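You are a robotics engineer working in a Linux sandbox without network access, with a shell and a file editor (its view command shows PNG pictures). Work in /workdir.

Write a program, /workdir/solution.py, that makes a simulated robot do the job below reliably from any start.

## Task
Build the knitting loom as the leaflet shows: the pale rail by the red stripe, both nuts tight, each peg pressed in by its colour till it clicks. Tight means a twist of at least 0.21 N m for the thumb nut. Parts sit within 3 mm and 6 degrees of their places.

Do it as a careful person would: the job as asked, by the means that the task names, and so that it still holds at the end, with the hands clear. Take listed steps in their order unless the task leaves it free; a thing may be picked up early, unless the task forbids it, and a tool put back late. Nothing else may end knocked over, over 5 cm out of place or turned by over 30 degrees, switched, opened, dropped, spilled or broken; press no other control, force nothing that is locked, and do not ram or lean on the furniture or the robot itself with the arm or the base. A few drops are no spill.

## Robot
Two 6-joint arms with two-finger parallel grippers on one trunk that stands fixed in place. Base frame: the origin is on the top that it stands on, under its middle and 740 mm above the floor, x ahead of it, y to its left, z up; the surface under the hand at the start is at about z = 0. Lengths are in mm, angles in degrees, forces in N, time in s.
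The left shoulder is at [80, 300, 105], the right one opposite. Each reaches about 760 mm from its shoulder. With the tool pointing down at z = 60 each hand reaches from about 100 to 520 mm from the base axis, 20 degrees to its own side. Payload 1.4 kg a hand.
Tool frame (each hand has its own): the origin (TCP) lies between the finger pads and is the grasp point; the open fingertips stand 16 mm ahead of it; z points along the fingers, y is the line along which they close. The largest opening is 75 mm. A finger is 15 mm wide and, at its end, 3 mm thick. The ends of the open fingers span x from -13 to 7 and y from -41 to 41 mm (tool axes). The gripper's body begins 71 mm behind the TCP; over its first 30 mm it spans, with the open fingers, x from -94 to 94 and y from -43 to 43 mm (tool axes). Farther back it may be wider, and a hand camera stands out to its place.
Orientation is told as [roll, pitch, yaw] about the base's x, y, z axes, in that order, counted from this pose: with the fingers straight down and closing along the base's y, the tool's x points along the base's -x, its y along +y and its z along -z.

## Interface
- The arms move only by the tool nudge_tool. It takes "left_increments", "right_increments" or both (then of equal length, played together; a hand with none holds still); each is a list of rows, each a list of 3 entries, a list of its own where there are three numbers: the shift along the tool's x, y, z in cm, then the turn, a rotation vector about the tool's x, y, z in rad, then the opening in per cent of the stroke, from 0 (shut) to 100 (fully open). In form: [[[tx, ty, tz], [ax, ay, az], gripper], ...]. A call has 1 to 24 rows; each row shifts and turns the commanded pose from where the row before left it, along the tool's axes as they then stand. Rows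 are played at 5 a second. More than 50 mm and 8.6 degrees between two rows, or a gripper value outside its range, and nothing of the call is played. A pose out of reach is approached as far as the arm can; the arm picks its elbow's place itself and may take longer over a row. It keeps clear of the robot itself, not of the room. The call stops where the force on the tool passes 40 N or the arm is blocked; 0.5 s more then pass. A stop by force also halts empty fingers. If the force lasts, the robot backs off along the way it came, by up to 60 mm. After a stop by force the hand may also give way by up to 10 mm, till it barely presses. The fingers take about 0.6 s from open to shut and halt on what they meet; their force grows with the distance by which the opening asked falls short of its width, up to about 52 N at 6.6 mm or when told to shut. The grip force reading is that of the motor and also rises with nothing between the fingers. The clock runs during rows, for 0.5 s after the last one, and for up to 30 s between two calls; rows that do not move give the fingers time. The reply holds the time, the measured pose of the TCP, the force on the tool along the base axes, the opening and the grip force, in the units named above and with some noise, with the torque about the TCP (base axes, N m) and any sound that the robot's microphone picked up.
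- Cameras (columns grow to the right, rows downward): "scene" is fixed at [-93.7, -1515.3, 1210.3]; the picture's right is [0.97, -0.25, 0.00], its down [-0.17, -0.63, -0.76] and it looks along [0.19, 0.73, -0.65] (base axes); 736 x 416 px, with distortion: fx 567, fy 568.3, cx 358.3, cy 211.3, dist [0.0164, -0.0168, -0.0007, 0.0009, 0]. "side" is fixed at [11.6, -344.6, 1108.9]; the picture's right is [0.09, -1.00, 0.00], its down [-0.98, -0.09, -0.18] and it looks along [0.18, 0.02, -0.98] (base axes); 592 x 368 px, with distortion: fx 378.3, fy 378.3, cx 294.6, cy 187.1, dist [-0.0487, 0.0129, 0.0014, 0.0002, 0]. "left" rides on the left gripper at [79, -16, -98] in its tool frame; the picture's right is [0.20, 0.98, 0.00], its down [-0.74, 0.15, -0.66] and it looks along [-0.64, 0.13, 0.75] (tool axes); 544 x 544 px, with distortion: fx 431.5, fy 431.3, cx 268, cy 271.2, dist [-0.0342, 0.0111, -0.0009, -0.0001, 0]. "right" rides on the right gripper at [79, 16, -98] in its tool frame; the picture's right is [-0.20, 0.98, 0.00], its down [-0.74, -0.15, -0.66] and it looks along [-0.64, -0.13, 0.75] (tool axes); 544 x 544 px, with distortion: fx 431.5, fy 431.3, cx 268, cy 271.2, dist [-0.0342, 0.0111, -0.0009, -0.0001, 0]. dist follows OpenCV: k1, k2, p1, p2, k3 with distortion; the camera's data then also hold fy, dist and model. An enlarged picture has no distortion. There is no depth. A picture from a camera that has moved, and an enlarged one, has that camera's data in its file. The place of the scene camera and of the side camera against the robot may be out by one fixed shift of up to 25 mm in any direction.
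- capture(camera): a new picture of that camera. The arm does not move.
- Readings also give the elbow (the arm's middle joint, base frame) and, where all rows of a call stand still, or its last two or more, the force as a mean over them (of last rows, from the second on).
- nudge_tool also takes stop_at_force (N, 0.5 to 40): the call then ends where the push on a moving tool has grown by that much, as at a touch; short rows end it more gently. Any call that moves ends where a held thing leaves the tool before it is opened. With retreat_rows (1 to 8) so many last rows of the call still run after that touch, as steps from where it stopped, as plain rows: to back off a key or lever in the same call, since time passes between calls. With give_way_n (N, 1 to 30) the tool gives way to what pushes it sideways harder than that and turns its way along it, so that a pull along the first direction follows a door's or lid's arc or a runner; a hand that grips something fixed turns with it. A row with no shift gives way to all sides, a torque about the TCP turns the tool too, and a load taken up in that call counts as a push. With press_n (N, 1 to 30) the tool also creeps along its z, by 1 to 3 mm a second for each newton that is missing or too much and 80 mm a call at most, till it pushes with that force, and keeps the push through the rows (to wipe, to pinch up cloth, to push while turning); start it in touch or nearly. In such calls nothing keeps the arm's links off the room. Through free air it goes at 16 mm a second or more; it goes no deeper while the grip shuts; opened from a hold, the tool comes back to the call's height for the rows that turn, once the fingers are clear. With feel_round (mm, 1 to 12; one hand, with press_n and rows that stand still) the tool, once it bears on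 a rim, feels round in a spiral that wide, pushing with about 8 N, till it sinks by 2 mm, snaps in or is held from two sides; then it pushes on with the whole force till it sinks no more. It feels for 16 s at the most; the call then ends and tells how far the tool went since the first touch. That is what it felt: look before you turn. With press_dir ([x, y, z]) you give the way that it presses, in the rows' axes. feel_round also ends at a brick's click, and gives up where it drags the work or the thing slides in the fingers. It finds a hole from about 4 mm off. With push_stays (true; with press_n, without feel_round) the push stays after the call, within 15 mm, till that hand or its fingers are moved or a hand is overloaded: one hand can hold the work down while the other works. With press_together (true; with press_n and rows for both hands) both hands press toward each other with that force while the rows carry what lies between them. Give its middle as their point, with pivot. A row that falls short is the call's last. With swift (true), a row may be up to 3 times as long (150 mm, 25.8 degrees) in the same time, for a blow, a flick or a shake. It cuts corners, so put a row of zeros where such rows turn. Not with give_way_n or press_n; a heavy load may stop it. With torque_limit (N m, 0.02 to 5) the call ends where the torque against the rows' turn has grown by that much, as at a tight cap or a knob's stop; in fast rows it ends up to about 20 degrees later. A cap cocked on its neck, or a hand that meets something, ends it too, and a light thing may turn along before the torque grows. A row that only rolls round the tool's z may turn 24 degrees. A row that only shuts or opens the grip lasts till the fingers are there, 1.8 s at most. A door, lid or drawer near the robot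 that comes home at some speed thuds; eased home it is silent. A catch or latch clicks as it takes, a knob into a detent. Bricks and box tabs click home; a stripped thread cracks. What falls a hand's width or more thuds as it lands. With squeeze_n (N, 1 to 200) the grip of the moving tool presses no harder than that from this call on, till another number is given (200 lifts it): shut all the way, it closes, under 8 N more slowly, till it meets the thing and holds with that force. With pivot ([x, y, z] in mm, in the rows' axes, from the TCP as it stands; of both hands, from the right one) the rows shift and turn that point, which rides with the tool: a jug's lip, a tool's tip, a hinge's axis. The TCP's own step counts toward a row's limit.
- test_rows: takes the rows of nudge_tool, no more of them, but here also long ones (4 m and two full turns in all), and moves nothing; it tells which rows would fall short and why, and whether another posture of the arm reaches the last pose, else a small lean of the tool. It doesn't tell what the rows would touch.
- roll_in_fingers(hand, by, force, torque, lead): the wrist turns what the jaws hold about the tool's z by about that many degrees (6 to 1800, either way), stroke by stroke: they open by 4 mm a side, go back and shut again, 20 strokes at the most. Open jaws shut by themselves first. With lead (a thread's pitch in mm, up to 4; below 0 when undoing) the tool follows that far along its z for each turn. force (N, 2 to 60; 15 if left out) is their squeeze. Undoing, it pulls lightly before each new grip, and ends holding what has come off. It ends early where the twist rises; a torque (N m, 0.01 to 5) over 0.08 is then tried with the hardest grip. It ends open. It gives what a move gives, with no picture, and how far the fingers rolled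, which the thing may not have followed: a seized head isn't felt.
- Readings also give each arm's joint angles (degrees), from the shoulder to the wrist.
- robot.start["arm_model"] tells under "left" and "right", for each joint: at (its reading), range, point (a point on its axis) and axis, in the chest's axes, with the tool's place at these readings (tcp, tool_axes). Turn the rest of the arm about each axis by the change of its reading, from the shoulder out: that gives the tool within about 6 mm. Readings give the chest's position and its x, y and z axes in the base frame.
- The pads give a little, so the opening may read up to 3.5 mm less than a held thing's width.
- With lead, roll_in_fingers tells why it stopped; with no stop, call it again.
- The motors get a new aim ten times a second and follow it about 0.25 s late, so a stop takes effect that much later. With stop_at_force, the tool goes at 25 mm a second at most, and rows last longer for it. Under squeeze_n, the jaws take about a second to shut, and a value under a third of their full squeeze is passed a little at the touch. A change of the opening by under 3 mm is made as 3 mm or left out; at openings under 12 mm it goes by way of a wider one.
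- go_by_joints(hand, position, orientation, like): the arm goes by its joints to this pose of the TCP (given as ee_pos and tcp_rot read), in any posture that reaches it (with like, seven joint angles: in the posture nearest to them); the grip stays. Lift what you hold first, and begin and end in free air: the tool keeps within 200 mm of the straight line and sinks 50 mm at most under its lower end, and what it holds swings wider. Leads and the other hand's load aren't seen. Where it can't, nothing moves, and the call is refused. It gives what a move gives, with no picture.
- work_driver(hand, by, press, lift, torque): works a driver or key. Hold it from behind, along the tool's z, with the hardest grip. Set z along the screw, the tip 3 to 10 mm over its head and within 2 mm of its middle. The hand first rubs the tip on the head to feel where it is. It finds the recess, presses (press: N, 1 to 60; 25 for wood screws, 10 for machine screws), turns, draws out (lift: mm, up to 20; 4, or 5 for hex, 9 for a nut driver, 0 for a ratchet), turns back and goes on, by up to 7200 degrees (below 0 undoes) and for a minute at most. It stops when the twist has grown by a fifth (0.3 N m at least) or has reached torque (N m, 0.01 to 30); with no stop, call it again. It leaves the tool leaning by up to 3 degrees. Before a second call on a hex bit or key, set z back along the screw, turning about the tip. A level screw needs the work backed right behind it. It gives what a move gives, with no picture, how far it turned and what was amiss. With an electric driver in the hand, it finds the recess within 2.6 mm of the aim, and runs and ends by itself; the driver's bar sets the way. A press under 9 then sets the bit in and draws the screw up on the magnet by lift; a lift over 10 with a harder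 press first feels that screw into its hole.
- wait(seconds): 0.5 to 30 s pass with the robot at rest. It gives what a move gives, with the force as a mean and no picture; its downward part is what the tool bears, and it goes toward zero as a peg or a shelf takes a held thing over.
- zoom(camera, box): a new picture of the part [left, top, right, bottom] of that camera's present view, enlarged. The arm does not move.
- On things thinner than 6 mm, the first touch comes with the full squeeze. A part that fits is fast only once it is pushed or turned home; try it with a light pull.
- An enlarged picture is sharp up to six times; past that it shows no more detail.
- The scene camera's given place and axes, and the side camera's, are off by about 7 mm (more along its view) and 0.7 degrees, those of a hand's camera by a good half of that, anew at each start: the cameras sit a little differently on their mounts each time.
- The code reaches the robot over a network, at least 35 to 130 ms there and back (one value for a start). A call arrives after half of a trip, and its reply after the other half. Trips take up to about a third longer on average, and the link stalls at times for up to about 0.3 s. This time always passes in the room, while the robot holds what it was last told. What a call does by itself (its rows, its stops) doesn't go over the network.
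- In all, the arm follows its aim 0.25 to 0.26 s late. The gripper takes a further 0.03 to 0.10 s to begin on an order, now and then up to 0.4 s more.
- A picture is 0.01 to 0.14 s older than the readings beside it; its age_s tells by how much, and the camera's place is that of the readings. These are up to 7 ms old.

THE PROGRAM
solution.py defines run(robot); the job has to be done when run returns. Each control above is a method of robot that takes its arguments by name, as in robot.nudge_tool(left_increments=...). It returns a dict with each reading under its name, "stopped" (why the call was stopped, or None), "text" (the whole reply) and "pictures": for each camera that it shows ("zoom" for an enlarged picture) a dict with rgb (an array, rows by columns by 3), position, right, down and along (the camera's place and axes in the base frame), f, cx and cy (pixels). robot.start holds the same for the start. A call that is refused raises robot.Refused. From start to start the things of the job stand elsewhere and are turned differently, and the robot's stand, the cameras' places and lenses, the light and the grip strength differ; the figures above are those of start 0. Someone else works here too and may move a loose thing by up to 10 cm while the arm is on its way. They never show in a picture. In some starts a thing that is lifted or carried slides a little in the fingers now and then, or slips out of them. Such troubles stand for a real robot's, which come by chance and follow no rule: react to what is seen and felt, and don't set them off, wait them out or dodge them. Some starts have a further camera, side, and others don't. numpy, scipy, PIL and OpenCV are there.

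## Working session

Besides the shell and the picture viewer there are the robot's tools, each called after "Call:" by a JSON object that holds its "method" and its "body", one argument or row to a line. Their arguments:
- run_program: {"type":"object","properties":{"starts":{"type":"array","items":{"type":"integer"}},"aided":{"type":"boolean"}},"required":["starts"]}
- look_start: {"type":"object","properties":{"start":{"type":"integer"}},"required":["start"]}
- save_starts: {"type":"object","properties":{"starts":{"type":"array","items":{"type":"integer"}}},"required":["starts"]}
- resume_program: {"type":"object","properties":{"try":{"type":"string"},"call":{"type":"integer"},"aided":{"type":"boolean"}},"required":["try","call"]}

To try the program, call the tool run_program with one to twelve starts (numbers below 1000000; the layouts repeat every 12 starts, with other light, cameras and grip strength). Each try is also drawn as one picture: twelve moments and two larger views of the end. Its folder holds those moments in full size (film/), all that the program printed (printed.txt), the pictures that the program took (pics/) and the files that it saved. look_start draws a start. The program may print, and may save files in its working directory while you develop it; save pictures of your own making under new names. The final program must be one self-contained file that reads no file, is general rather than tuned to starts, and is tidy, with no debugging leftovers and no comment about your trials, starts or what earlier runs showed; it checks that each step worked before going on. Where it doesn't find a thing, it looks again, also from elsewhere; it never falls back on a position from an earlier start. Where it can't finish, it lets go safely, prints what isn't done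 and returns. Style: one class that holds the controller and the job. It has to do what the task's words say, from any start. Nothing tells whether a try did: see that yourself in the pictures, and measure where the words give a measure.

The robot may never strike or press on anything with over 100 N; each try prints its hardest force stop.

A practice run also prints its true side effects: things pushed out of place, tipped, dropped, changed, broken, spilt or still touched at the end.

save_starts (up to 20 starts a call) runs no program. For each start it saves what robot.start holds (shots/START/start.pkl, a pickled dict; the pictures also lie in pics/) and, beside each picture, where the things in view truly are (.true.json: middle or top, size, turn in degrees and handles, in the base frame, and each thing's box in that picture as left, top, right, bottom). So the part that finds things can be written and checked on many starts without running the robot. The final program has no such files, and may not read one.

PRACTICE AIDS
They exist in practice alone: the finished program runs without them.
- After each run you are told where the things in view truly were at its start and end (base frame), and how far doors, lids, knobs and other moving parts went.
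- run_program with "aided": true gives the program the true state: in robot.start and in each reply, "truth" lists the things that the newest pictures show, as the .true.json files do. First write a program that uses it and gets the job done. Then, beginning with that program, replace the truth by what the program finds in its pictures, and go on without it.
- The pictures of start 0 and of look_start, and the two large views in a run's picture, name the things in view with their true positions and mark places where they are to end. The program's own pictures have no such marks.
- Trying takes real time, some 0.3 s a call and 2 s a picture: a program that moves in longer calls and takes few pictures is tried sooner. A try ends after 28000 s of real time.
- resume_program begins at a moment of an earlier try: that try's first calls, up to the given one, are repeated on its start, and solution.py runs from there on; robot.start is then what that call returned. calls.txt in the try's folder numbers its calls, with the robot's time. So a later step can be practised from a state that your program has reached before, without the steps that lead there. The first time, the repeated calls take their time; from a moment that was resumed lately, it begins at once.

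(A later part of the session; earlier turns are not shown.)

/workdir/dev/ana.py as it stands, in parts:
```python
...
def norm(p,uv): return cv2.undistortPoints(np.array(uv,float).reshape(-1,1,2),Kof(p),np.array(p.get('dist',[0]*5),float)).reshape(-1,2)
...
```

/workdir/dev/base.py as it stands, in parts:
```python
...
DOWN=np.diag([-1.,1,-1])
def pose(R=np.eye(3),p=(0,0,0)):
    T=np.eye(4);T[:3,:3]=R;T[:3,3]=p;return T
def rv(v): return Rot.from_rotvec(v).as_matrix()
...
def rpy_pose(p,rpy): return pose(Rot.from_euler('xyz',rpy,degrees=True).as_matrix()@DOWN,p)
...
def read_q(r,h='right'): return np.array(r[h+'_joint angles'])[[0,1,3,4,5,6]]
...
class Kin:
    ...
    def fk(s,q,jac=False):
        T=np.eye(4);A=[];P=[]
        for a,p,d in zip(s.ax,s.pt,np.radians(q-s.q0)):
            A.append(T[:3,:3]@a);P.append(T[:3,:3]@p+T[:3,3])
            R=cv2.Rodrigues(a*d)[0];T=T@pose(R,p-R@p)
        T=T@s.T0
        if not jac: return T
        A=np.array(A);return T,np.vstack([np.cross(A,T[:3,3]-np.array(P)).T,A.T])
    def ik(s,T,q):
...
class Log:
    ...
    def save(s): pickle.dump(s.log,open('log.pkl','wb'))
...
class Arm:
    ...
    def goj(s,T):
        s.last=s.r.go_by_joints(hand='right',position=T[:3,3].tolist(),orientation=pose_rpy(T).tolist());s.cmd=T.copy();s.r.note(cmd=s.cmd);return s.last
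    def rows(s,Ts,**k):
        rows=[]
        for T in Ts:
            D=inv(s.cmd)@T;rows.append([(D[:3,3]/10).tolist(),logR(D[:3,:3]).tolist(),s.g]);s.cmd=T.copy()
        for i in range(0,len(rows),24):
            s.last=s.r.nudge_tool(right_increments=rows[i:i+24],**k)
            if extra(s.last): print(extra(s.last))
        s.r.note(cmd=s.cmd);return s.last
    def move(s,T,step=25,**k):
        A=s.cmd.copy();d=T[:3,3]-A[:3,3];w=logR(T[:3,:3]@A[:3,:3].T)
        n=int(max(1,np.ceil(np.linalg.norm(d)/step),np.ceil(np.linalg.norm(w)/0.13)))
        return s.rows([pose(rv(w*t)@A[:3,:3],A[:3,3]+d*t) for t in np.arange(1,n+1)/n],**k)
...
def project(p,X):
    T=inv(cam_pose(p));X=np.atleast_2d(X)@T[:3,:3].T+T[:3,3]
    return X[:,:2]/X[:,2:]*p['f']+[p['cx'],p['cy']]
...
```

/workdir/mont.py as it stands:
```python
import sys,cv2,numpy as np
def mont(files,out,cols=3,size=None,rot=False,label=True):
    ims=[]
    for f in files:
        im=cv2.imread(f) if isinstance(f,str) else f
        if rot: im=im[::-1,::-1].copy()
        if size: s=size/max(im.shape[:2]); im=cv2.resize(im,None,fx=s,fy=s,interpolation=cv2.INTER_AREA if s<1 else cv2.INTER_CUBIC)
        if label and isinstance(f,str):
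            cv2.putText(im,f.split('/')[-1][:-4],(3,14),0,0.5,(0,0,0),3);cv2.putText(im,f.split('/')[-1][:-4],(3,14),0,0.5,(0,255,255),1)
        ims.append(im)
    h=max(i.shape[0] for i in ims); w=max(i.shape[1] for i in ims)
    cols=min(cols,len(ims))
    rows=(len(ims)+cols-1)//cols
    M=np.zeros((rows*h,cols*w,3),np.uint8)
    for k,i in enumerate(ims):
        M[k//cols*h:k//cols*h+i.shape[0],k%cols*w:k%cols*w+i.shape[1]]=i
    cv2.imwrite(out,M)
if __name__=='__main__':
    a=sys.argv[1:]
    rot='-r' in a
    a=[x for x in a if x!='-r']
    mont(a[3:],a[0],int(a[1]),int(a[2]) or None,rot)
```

Call:
{"method": "run_program", "body": {
  "starts": [3,7],
  "aided": true
}}

```text
start 3: the program ran to its end; ended at 104 s after 87 calls; force stops 0; side effects: none; picture: runs/007_start3/film.png
truly, at the start (base frame, mm): knitting loom stand middle [265.0, -253.0, 41.0], turned -89.0 degrees; pale rail middle [379.0, -322.0, 11.0], turned -92.0 degrees; dark rail middle [468.0, -142.0, 11.0], turned -95.0 degrees; clamp bar middle [401.0, -12.0, 7.0], turned 176.0 degrees; clamp bar middle [140.0, -76.0, 7.0], turned 57.0 degrees; orange loom peg middle [165.0, -389.0, 7.0], turned 78.0 degrees; teal loom peg middle [288.0, -508.0, 34.0], turned 90.0 degrees; orange loom peg middle [70.0, -432.0, 7.0], turned -34.0 degrees; teal loom peg middle [385.0, -538.0, 7.0], turned 30.0 degrees; orange loom peg middle [133.0, -735.0, 7.0], turned -95.0 degrees; teal loom peg middle [152.0, -530.0, 7.0], turned 131.0 degrees; orange loom peg middle [288.0, -466.0, 34.0], turned 90.0 degrees; teal loom peg middle [431.0, -602.0, 7.0], turned 127.0 degrees; orange loom peg middle [288.0, -550.0, 34.0], turned 90.0 degrees; teal loom peg middle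 [243.0, -592.0, 34.0], turned 90.0 degrees; thumb nut middle [244.0, 74.0, 8.0], turned 126.0 degrees
truly, at the end (base frame, mm): knitting loom stand middle [265.0, -253.0, 41.0], turned -89.0 degrees; pale rail middle [379.0, -322.0, 11.0], turned -92.0 degrees; dark rail middle [468.0, -142.0, 11.0], turned -95.0 degrees; clamp bar middle [401.0, -12.0, 7.0], turned 176.0 degrees; clamp bar middle [140.0, -76.0, 7.0], turned 57.0 degrees; orange loom peg middle [165.0, -389.0, 7.0], turned 78.0 degrees; teal loom peg middle [288.0, -508.0, 34.0], turned 90.0 degrees; orange loom peg middle [70.0, -432.0, 7.0], turned -34.0 degrees; teal loom peg middle [385.0, -538.0, 7.0], turned 30.0 degrees; orange loom peg middle [133.0, -735.0, 7.0], turned -95.0 degrees; teal loom peg middle [152.0, -530.0, 7.0], turned 131.0 degrees; orange loom peg middle [288.0, -466.0, 34.0], turned 90.0 degrees; teal loom peg middle [431.0, -602.0, 7.0], turned 127.0 degrees; orange loom peg middle [288.0, -550.0, 34.0], turned 90.0 degrees; teal loom peg middle [243.0, -592.0, 34.0], turned 90.0 degrees; thumb nut middle [244.0, 74.0, 8.0], turned 126.0 degrees
reapproach
[-0.2   0.16  0.19  0.05  0.1   0.  ] [-0.76 -1.2  -1.3 ]
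[-0.13 -0.08  0.05  0.03 -0.01 -0.13] [-0.26 -0.6   0.1 ]
[ 0.13 -0.09  0.04 -0.15 -0.19  0.13] [0.24 1.2  0.1 ]
[ 0.08  0.05 -0.11  0.06  0.01  0.08] [0.14 0.4  0.3 ]
[ 0.05  0.12 -0.03  0.01  0.11  0.15] [ 0.14 -0.   -0.3 ]
[ 0.08 -0.15  0.27 -0.12 -0.11 -0.12] [-0.76  0.4  -0.6 ]
down
[ 0.05 -0.04  0.06 -0.02 -0.12 -0.25] [-0.26  0.3  -0.1 ]
[-0.05 -0.04 -0.07  0.   -0.12 -0.25] [ 0.24 -0.    0.4 ]
[-0.16  0.03 -0.01 -0.12 -0.13 -0.36] [ 0.64 -0.4  -0.1 ]
reapproach
[-0.22  0.23  0.11  0.16  0.09 -0.12] [-1.57 -0.87 -1.4 ]
[-0.08 -0.23  0.35 -0.32 -0.3   0.02] [ 0.03  0.53 -0.5 ]
[ 0.08  0.33 -0.61  0.47  0.11  0.07] [ 0.63 -0.17  1.1 ]
[ 0.06 -0.23  0.16 -0.03  0.22  0.26] [-0.67  0.13  0.4 ]
[-0.2  -0.03 -0.01  0.04 -0.23 -0.39] [-0.37 -0.47  0.2 ]
[ 0.03  0.05  0.08 -0.13 -0.02 -0.17] [ 0.23 -0.07 -0.6 ]
down
[-0.07  0.1   0.   -0.1  -0.01 -0.17] [ 0.23 -0.57 -0.5 ]
[ 0.    0.09 -0.08 -0.01 -0.02 -0.2 ] [ 0.33 -0.27 -0.1 ]
[-0.05 -0.01  0.17 -0.16 -0.01 -0.15] [-0.17 -0.27 -0.7 ]
reapproach
[-0.25  0.25  0.    0.15 -0.04 -0.05] [ 0.09 -1.2  -1.  ]
[-0.    0.17 -0.08 -0.06  0.09  0.4 ] [ 0.39  0.1  -0.3 ]
[ 0.17 -0.3   0.2  -0.03 -0.06 -0.33] [-0.91  0.3   0.3 ]
[-0.01 -0.17  0.08 -0.13 -0.03 -0.01] [0.09 0.1  0.3 ]
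[ 0.02 -0.08  0.17 -0.09 -0.    0.12] [-0.41 -0.2  -0.4 ]
[ 0.1  -0.02 -0.08  0.13  0.09 -0.3 ] [-0.01  0.1   0.5 ]
down
[-0.05  0.02 -0.17  0.21 -0.13 -0.35] [-0.01  0.1   0.6 ]
[ 0.01  0.05 -0.2   0.21 -0.13 -0.39] [-0.01  0.4   0.6 ]
[-0.01  0.05 -0.2   0.21 -0.13 -0.31] [-0.01  0.3   0.6 ]
3 [0.   0.   0.99 2.28 2.28 2.28 2.28 2.28 2.32 2.32 2.55 2.55 3.28 3.34]
4 [0.   0.   0.3  0.3  0.3  0.79 0.87 1.43 1.43 1.43 1.43 1.43 1.43 1.54]
0 [0.   0.   0.   0.42 0.36 0.36 0.79 0.64 0.64 0.64 1.07 1.07 1.04 1.04]
2 [0.   0.   0.   1.69 1.69 1.69 2.18 2.18 4.06 3.9  3.9  3.64 3.64 4.11]

start 7: the program ran to its end; ended at 105 s after 87 calls; force stops 0; side effects: none; picture: runs/007_start7/film.png
truly, at the start (base frame, mm): knitting loom stand middle [261.0, -265.0, 41.0], turned -87.0 degrees; pale rail middle [379.0, -235.0, 11.0], turned -90.0 degrees; dark rail middle [435.0, -232.0, 11.0], turned -86.0 degrees; clamp bar middle [429.0, -15.0, 7.0], turned 158.0 degrees; clamp bar middle [185.0, -42.0, 7.0], turned -75.0 degrees; orange loom peg middle [243.0, -466.0, 34.0], turned 90.0 degrees; teal loom peg middle [347.0, -523.0, 7.0], turned -46.0 degrees; orange loom peg middle [68.0, -472.0, 7.0], turned -87.0 degrees; teal loom peg middle [431.0, -510.0, 7.0], turned 172.0 degrees; orange loom peg middle [203.0, -707.0, 7.0], turned -130.0 degrees; teal loom peg middle [243.0, -550.0, 34.0], turned 90.0 degrees; orange loom peg middle [387.0, -453.0, 7.0], turned 169.0 degrees; teal loom peg middle [283.0, -726.0, 7.0], turned 93.0 degrees; orange loom peg middle [371.0, -607.0, 7.0], turned -67.0 degrees; teal loom peg middle [192.0, -558.0, 7.0], turned 83.0 degrees; thumb nut middle [270.0, 52.0, 8.0], turned -119.0 degrees
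truly, at the end (base frame, mm): knitting loom stand middle [261.0, -265.0, 41.0], turned -87.0 degrees; pale rail middle [379.0, -235.0, 11.0], turned -90.0 degrees; dark rail middle [435.0, -232.0, 11.0], turned -86.0 degrees; clamp bar middle [429.0, -15.0, 7.0], turned 158.0 degrees; clamp bar middle [185.0, -42.0, 7.0], turned -75.0 degrees; orange loom peg middle [243.0, -466.0, 34.0], turned 90.0 degrees; teal loom peg middle [347.0, -523.0, 7.0], turned -46.0 degrees; orange loom peg middle [68.0, -472.0, 7.0], turned -87.0 degrees; teal loom peg middle [431.0, -510.0, 7.0], turned 172.0 degrees; orange loom peg middle [203.0, -707.0, 7.0], turned -130.0 degrees; teal loom peg middle [243.0, -550.0, 34.0], turned 90.0 degrees; orange loom peg middle [387.0, -453.0, 7.0], turned 169.0 degrees; teal loom peg middle [283.0, -726.0, 7.0], turned 93.0 degrees; orange loom peg middle [371.0, -607.0, 7.0], turned -67.0 degrees; teal loom peg middle [192.0, -558.0, 7.0], turned 83.0 degrees; thumb nut middle [270.0, 52.0, 8.0], turned -119.0 degrees
reapproach
[-0.4   0.22  0.17  0.11 -0.08  0.2 ] [-0.86 -1.3  -1.4 ]
[ 0.08 -0.14  0.19 -0.26  0.07 -0.32] [ 0.24 -0.1  -0.4 ]
[ 0.27  0.06 -0.15  0.2   0.15  0.57] [-0.36  1.    0.5 ]
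[ 0.01  0.03 -0.24  0.11 -0.01 -0.09] [0.54 0.1  0.9 ]
[ 0.22  0.07  0.23 -0.3  -0.08  0.22] [ 0.14  1.3  -1.3 ]
[ 0.04 -0.02  0.05  0.07  0.22  0.24] [-0.46 -0.4  -0.1 ]
down
[-0.14  0.16 -0.18  0.12 -0.09  0.16] [ 0.34 -0.1   0.2 ]
[-0.13  0.14 -0.06  0.12 -0.09  0.07] [-0.16 -0.2  -0.2 ]
[-0.09  0.28 -0.32  0.24 -0.09  0.11] [0.44 0.1  0.4 ]
reapproach
[-0.09 -0.02  0.12  0.2   0.03  0.31] [-1.37  0.33 -0.3 ]
[ 0.09  0.03  0.04 -0.06 -0.09  0.09] [ 0.43  0.63 -0.3 ]
[-0.29  0.3  -0.48  0.38 -0.01 -0.09] [-0.17 -1.57  0.7 ]
[-0.18 -0.06  0.18 -0.12  0.08 -0.27] [-0.77 -1.07 -0.5 ]
[ 0.06  0.14 -0.03 -0.01  0.01  0.16] [ 0.33  0.23 -0.5 ]
[ 0.13 -0.28  0.28 -0.1   0.02  0.23] [-0.47  1.03  0.1 ]
down
[-0.05 -0.06 -0.08  0.04  0.    0.05] [ 0.03 -0.27  0.6 ]
[-0.01 -0.06 -0.01 -0.03  0.01  0.09] [ 0.13 -0.07  0.3 ]
[-0.1   0.04 -0.11 -0.13  0.    0.  ] [ 0.73 -0.87  0.2 ]
reapproach
[-0.02  0.34 -0.23  0.36 -0.17  0.18] [-0.71  0.   -0.4 ]
[ 0.02  0.03  0.23 -0.29  0.22  0.12] [ 0.49 -0.3  -1.  ]
[ 0.16 -0.19  0.2  -0.07  0.13  0.46] [-0.91 -0.2   0.  ]
[-0.07 -0.03 -0.08  0.02  0.03  0.03] [ 0.39 -0.2   0.5 ]
[-0.11  0.05 -0.07 -0.02 -0.09 -0.31] [0.59 0.1  0.  ]
[ 0.13  0.06  0.12 -0.24  0.13  0.23] [ 0.19  0.5  -0.7 ]
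down
[-0.04  0.21 -0.14  0.05  0.06  0.06] [ 0.49  0.   -0.2 ]
[-0.01  0.18 -0.13  0.08  0.06  0.09] [ 0.29  0.   -0.1 ]
[ 0.04  0.15 -0.2   0.27  0.03  0.14] [-0.31 -0.1   0.3 ]
3 [0.   0.   0.54 0.54 1.12 1.12 1.68 1.61 2.12 2.21 2.21 2.21 2.21 2.21]
4 [0.   0.87 0.87 0.81 0.22 0.3  1.46 1.46 1.46 1.46 1.46 1.46 1.46 1.46]
0 [0.   0.   0.   0.   0.1  0.58 0.46 0.46 1.62 1.53 1.53 2.04 2.33 2.33]
2 [0.   0.42 0.59 0.59 1.   0.77 0.77 0.77 2.1  2.15 3.14 3.14 3.14 4.41]
```

```bash
cd /workdir; cat > dev/e4.py <<'E'
def run(robot):
    robot=Log(robot)
    try: main(robot)
    finally: robot.save()
def main(robot):
    a=Arm(robot);k=a.k
    a.goj(rpy_pose([300,-250,150],[0,0,0]))
    r=robot.go_by_joints(hand='left',position=[330,150,190],orientation=[0,-62,-90]);print(r['left_joint angles'])
    p=robot.capture(camera='left')['pictures']['left']
    def z(cam,p,X,half):
        u=project(p,np.array(X,float))[0];h=half*p['f']/np.linalg.norm(p['position']-X)
        u=np.clip(u,h,544-h)
        robot.zoom(camera=cam,box=[int(u[0]-h),int(u[1]-h),int(u[0]+h),int(u[1]+h)])
    z('left',p,[310,-250,250],170)
    z('left',p,[310,-250,180],70)
    a.move(rpy_pose([300,-250,150],[0,0,-93]))
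    z('left',p,[300,-250,250],170)
    z('left',p,[300,-250,180],80)
    a.g=0;a.rows([a.cmd]*5)
    z('left',p,[300,-250,180],80)
    a.move(rpy_pose([300,-250,150],[0,0,0]))
    z('left',p,[310,-250,200],120)
    a.move(rpy_pose([130,-520,150],[0,0,-60]))
    a.move(rpy_pose([130,-520,90],[0,0,-60]))
    for g in (100,70,45,25,0):
        a.g=g;a.rows([a.cmd]*5);p=robot.capture(camera='right')['pictures']['right'];print(a.last['right_width'])
    z('right',p,[95,-503,7],40)
E
cat dev/base.py dev/e4.py > solution.py
```

```text
(no output)
```

Call:
{"method": "run_program", "body": {
  "starts": [14],
  "aided": true
}}

```text
start 14: the program ran to its end; ended at 26 s after 25 calls; force stops 0; side effects: knit wool1 was pushed out of place; knit basket was pushed out of place; knit wool2 was pushed out of place; picture: runs/008_start14/film.png
truly, at the start (base frame, mm): knitting loom stand middle [280.0, -250.0, 41.0], turned -90.0 degrees; pale rail middle [380.0, -236.0, 11.0], turned -94.0 degrees; dark rail middle [441.0, -377.0, 11.0], turned -89.0 degrees; clamp bar middle [349.0, 47.0, 7.0], turned -11.0 degrees; clamp bar middle [141.0, -136.0, 7.0], turned -122.0 degrees; orange loom peg middle [146.0, -444.0, 7.0], turned 9.0 degrees; teal loom peg middle [288.0, -508.0, 34.0], turned 90.0 degrees; orange loom peg middle [243.0, -508.0, 34.0], turned 90.0 degrees; teal loom peg middle [288.0, -592.0, 34.0], turned 90.0 degrees; orange loom peg middle [131.0, -643.0, 7.0], turned -46.0 degrees; teal loom peg middle [95.0, -503.0, 7.0], turned -103.0 degrees; orange loom peg middle [338.0, -479.0, 7.0], turned -139.0 degrees; teal loom peg middle [288.0, -634.0, 34.0], turned 90.0 degrees; orange loom peg middle [288.0, -550.0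, 34.0], turned 90.0 degrees; teal loom peg middle [186.0, -547.0, 7.0], turned 85.0 degrees; thumb nut middle [285.0, 22.0, 8.0], turned -54.0 degrees
truly, at the end (base frame, mm): knitting loom stand middle [280.0, -250.0, 41.0], turned -90.0 degrees; pale rail middle [380.0, -236.0, 11.0], turned -94.0 degrees; dark rail middle [441.0, -377.0, 11.0], turned -89.0 degrees; clamp bar middle [349.0, 47.0, 7.0], turned -11.0 degrees; clamp bar middle [141.0, -136.0, 7.0], turned -122.0 degrees; orange loom peg middle [146.0, -444.0, 7.0], turned 9.0 degrees; teal loom peg middle [288.0, -508.0, 34.0], turned 90.0 degrees; orange loom peg middle [243.0, -508.0, 34.0], turned 90.0 degrees; teal loom peg middle [288.0, -592.0, 34.0], turned 90.0 degrees; orange loom peg middle [131.0, -643.0, 7.0], turned -46.0 degrees; teal loom peg middle [95.0, -503.0, 7.0], turned -103.0 degrees; orange loom peg middle [338.0, -479.0, 7.0], turned -139.0 degrees; teal loom peg middle [288.0, -634.0, 34.0], turned 90.0 degrees; orange loom peg middle [288.0, -550.0, 34.0], turned 90.0 degrees; teal loom peg middle [186.0, -547.0, 7.0], turned 85.0 degrees; thumb nut middle [285.0, 22.0, 8.0], turned -54.0 degrees
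[5.0, -2.6, 0.0, 103.9, 70.7, 31.3, -76.0]
74.9
52.8
33.8
19.0
0.0
```

```bash
cd /workdir; python3 mont.py v/a.png 3 0 runs/008_start14/pics/*zoom.png runs/008_start14/pics/003_left.png; for f in runs/008_start14/pics/*zoom.json runs/005_start2/pics/12[34]*json; do echo $f; cat $f; echo; done
```

```text
runs/008_start14/pics/004_zoom.json
{"position": [309.8, 275.6, 166.4], "right": [0.9728, 0.1124, -0.2028], "down": [0.1756, 0.2149, 0.9607], "along": [0.1516, -0.9702, 0.1893], "f": 844.6, "cx": 401.8, "cy": 320.6, "age_s": 0.021}
runs/008_start14/pics/005_zoom.json
{"position": [310.8, 275.1, 166.5], "right": [0.9745, 0.1078, -0.1969], "down": [0.17, 0.2181, 0.961], "along": [0.1465, -0.97, 0.1943], "f": 2031.2, "cx": 529.7, "cy": 655.7, "age_s": 0.018}
runs/008_start14/pics/008_zoom.json
{"position": [311.6, 274.8, 166.2], "right": [0.9757, 0.1049, -0.1927], "down": [0.1664, 0.2197, 0.9613], "along": [0.1432, -0.9699, 0.1969], "f": 844.4, "cx": 417.7, "cy": 322.6, "age_s": 0.021}
runs/008_start14/pics/009_zoom.json
{"position": [311.6, 274.8, 166.2], "right": [0.9757, 0.1049, -0.1927], "down": [0.1664, 0.2197, 0.9613], "along": [0.1432, -0.9699, 0.1969], "f": 1781.8, "cx": 535.7, "cy": 617.3, "age_s": 0.021}
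runs/008_start14/pics/011_zoom.json
{"position": [311.6, 274.9, 166.2], "right": [0.9756, 0.1049, -0.1927], "down": [0.1664, 0.2197, 0.9613], "along": [0.1432, -0.9699, 0.1969], "f": 1781.8, "cx": 535.7, "cy": 617.3, "age_s": 0.042}
runs/008_start14/pics/014_zoom.json
{"position": [311.6, 274.9, 166.2], "right": [0.9757, 0.1049, -0.1927], "down": [0.1663, 0.2197, 0.9613], "along": [0.1432, -0.9699, 0.1969], "f": 1188.9, "cx": 433.2, "cy": 452.9, "age_s": 0.049}
runs/008_start14/pics/029_zoom.json
{"position": [104.0, -442.0, 187.5], "right": [0.9506, 0.3104, -0.004], "down": [0.2373, -0.7183, 0.654], "along": [0.2002, -0.6226, -0.7565], "f": 1277.9, "cx": 474.8, "cy": 814.3, "age_s": 0.04}
runs/005_start2/pics/123_zoom.json
{"position": [-258.4, -909.8, 673.0], "right": [0.7557, -0.6549, 0.0], "down": [-0.3969, -0.458, -0.7954], "along": [0.5209, 0.6011, -0.6061], "f": 4583.1, "cx": 91.5, "cy": 31.2, "age_s": 0.07}
runs/005_start2/pics/124_zoom.json
{"position": [-258.4, -909.8, 673.0], "right": [0.7557, -0.6549, 0.0], "down": [-0.3969, -0.458, -0.7954], "along": [0.5209, 0.6011, -0.6061], "f": 4203.8, "cx": -176.1, "cy": -387.4, "age_s": 0.086}
```

View /workdir/v/a.png

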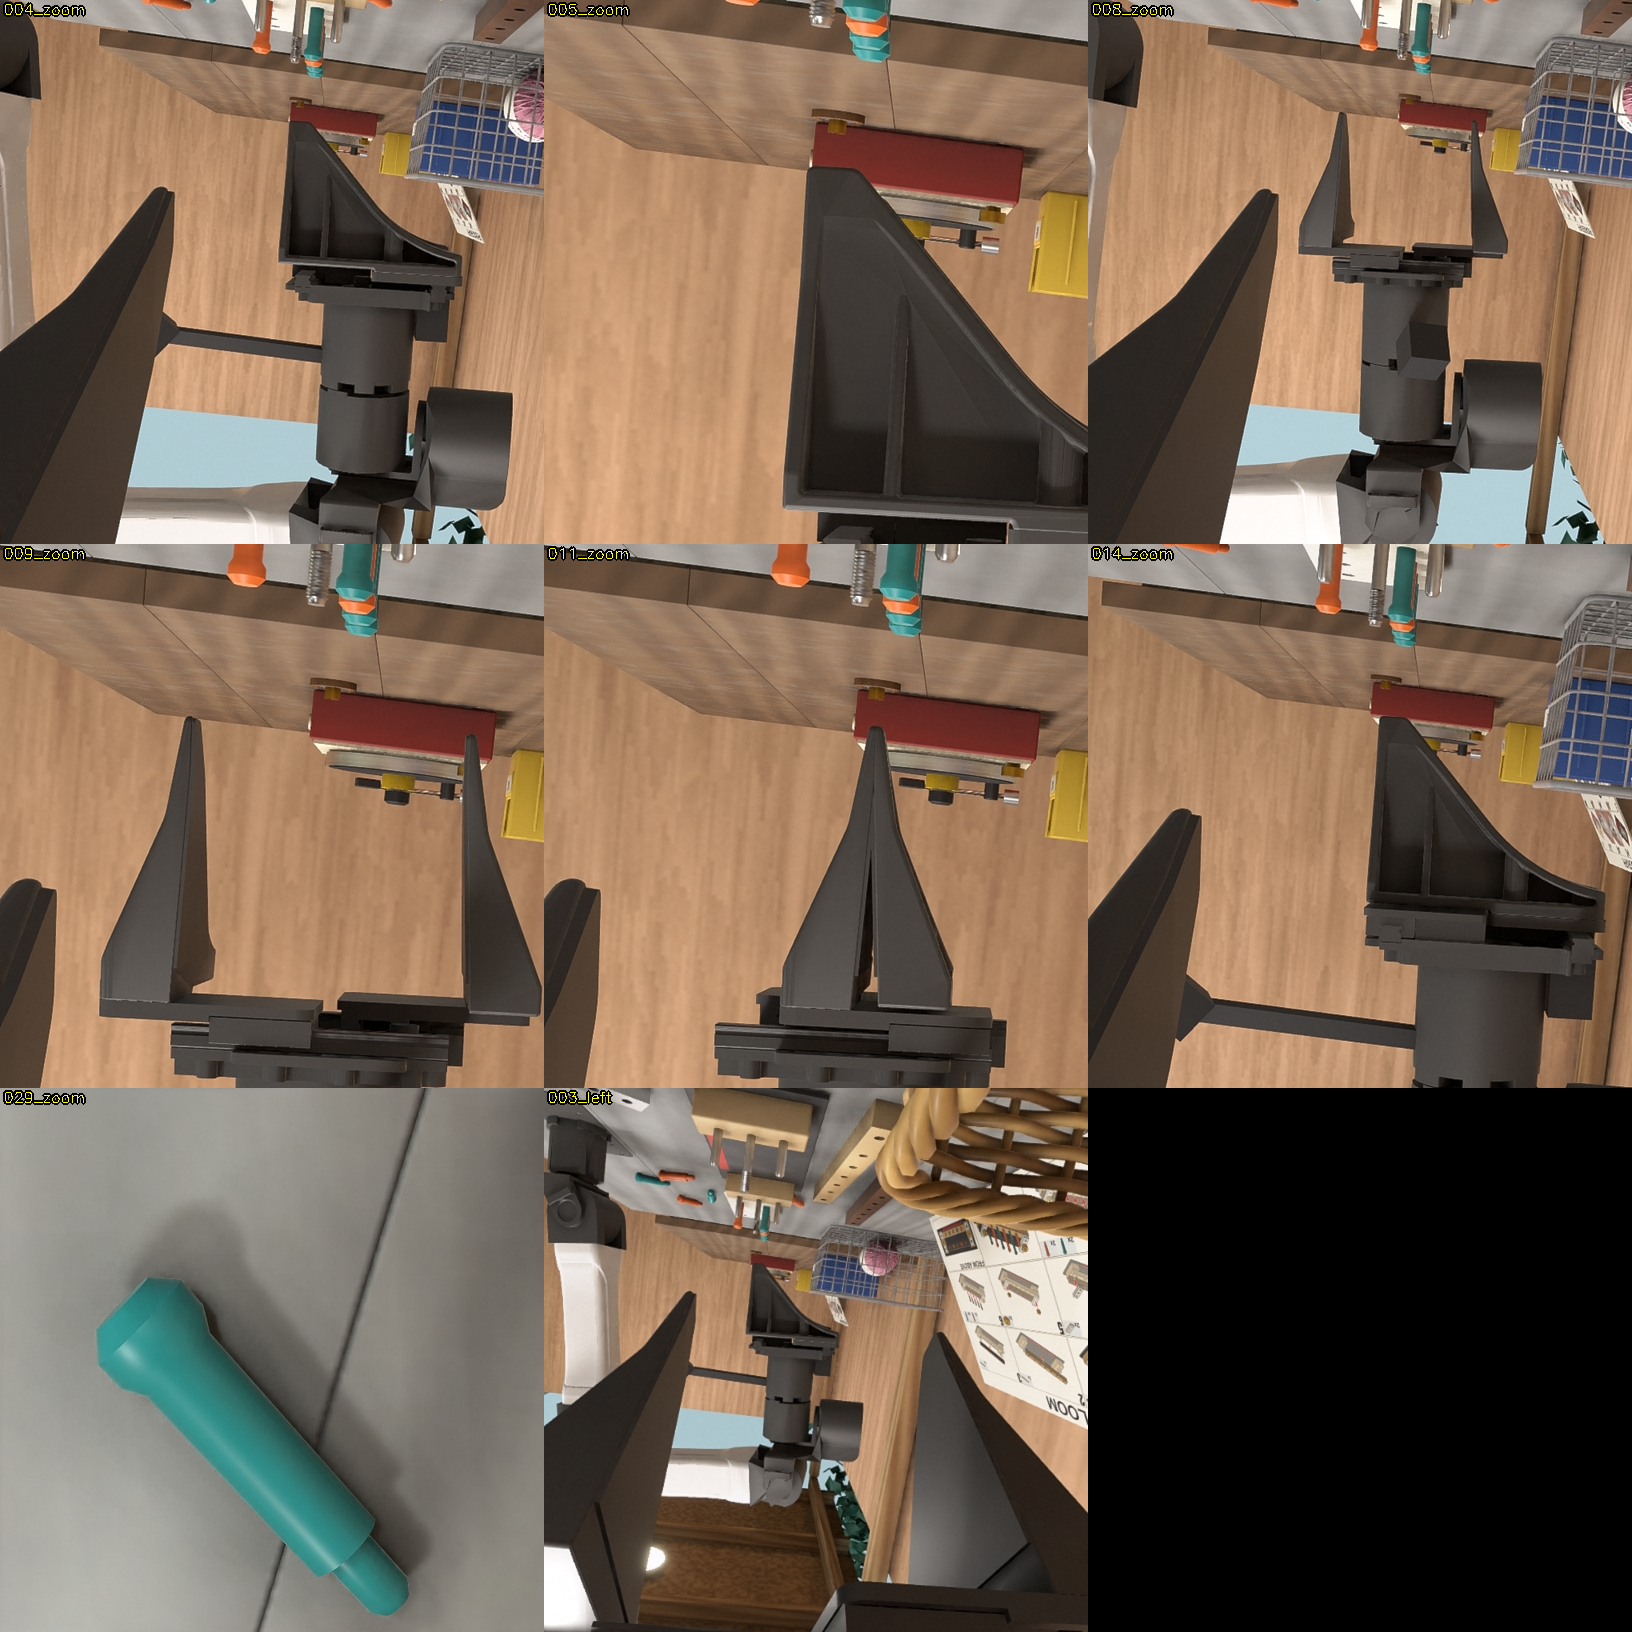

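```bash
cd /workdir; cat > dev/e5.py <<'E'
def run(robot):
    robot=Log(robot)
    try: main(robot)
    finally: robot.save()
def polar(az,r,z,tilt=0,roll=0,side=0):
    Rz=rv([0,0,np.radians(az)])
    return pose(Rz@rv([0,-np.radians(tilt),0])@rv([np.radians(side),0,0])@rv([0,0,np.radians(roll)])@DOWN,np.array([60,-300,0])+Rz@[r,0,z])
def main(robot):
    a=Arm(robot);k=a.k
    q=read_q(a.last)
    a.goj(polar(q[0],230,190,10))
    q=read_q(a.last)
    P=[polar(az,150,185,4) for az in (15,45,75)]+[polar(az,290,235,22) for az in (85,60,35)]+[polar(az,220,215,14) for az in (75,45,15,-15,-45,-75)]
    P+=[polar(az,290,235,22) for az in (-55,-25)]+[polar(az,150,185,4) for az in (-75,-45,-15)]
    P+=[polar(az,r,z,t,ro,s) for az,r,z,t,ro,s in [(-15,230,160,2,-80,0),(0,220,130,2,-45,0),(25,220,130,2,45,0),(35,250,160,2,80,0),(25,200,150,25,0,0),(25,220,150,2,0,25),(35,220,150,2,0,-25)]]
    for T in P:
        q1,e=k.ik(T,q)
        if e>0.1: print('unreach',T[:3,3],e)
        n=int(max(2,np.ceil(np.abs(q1-q).sum()/8)))
        a.rows([k.fk(q+(q1-q)*t) for t in np.arange(1,n+1)/n]+[k.fk(q1)]*2);q=q1
        r=robot.capture(camera='right')
E
cat dev/base.py dev/e5.py > solution.py
```

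```text
(no output)
```

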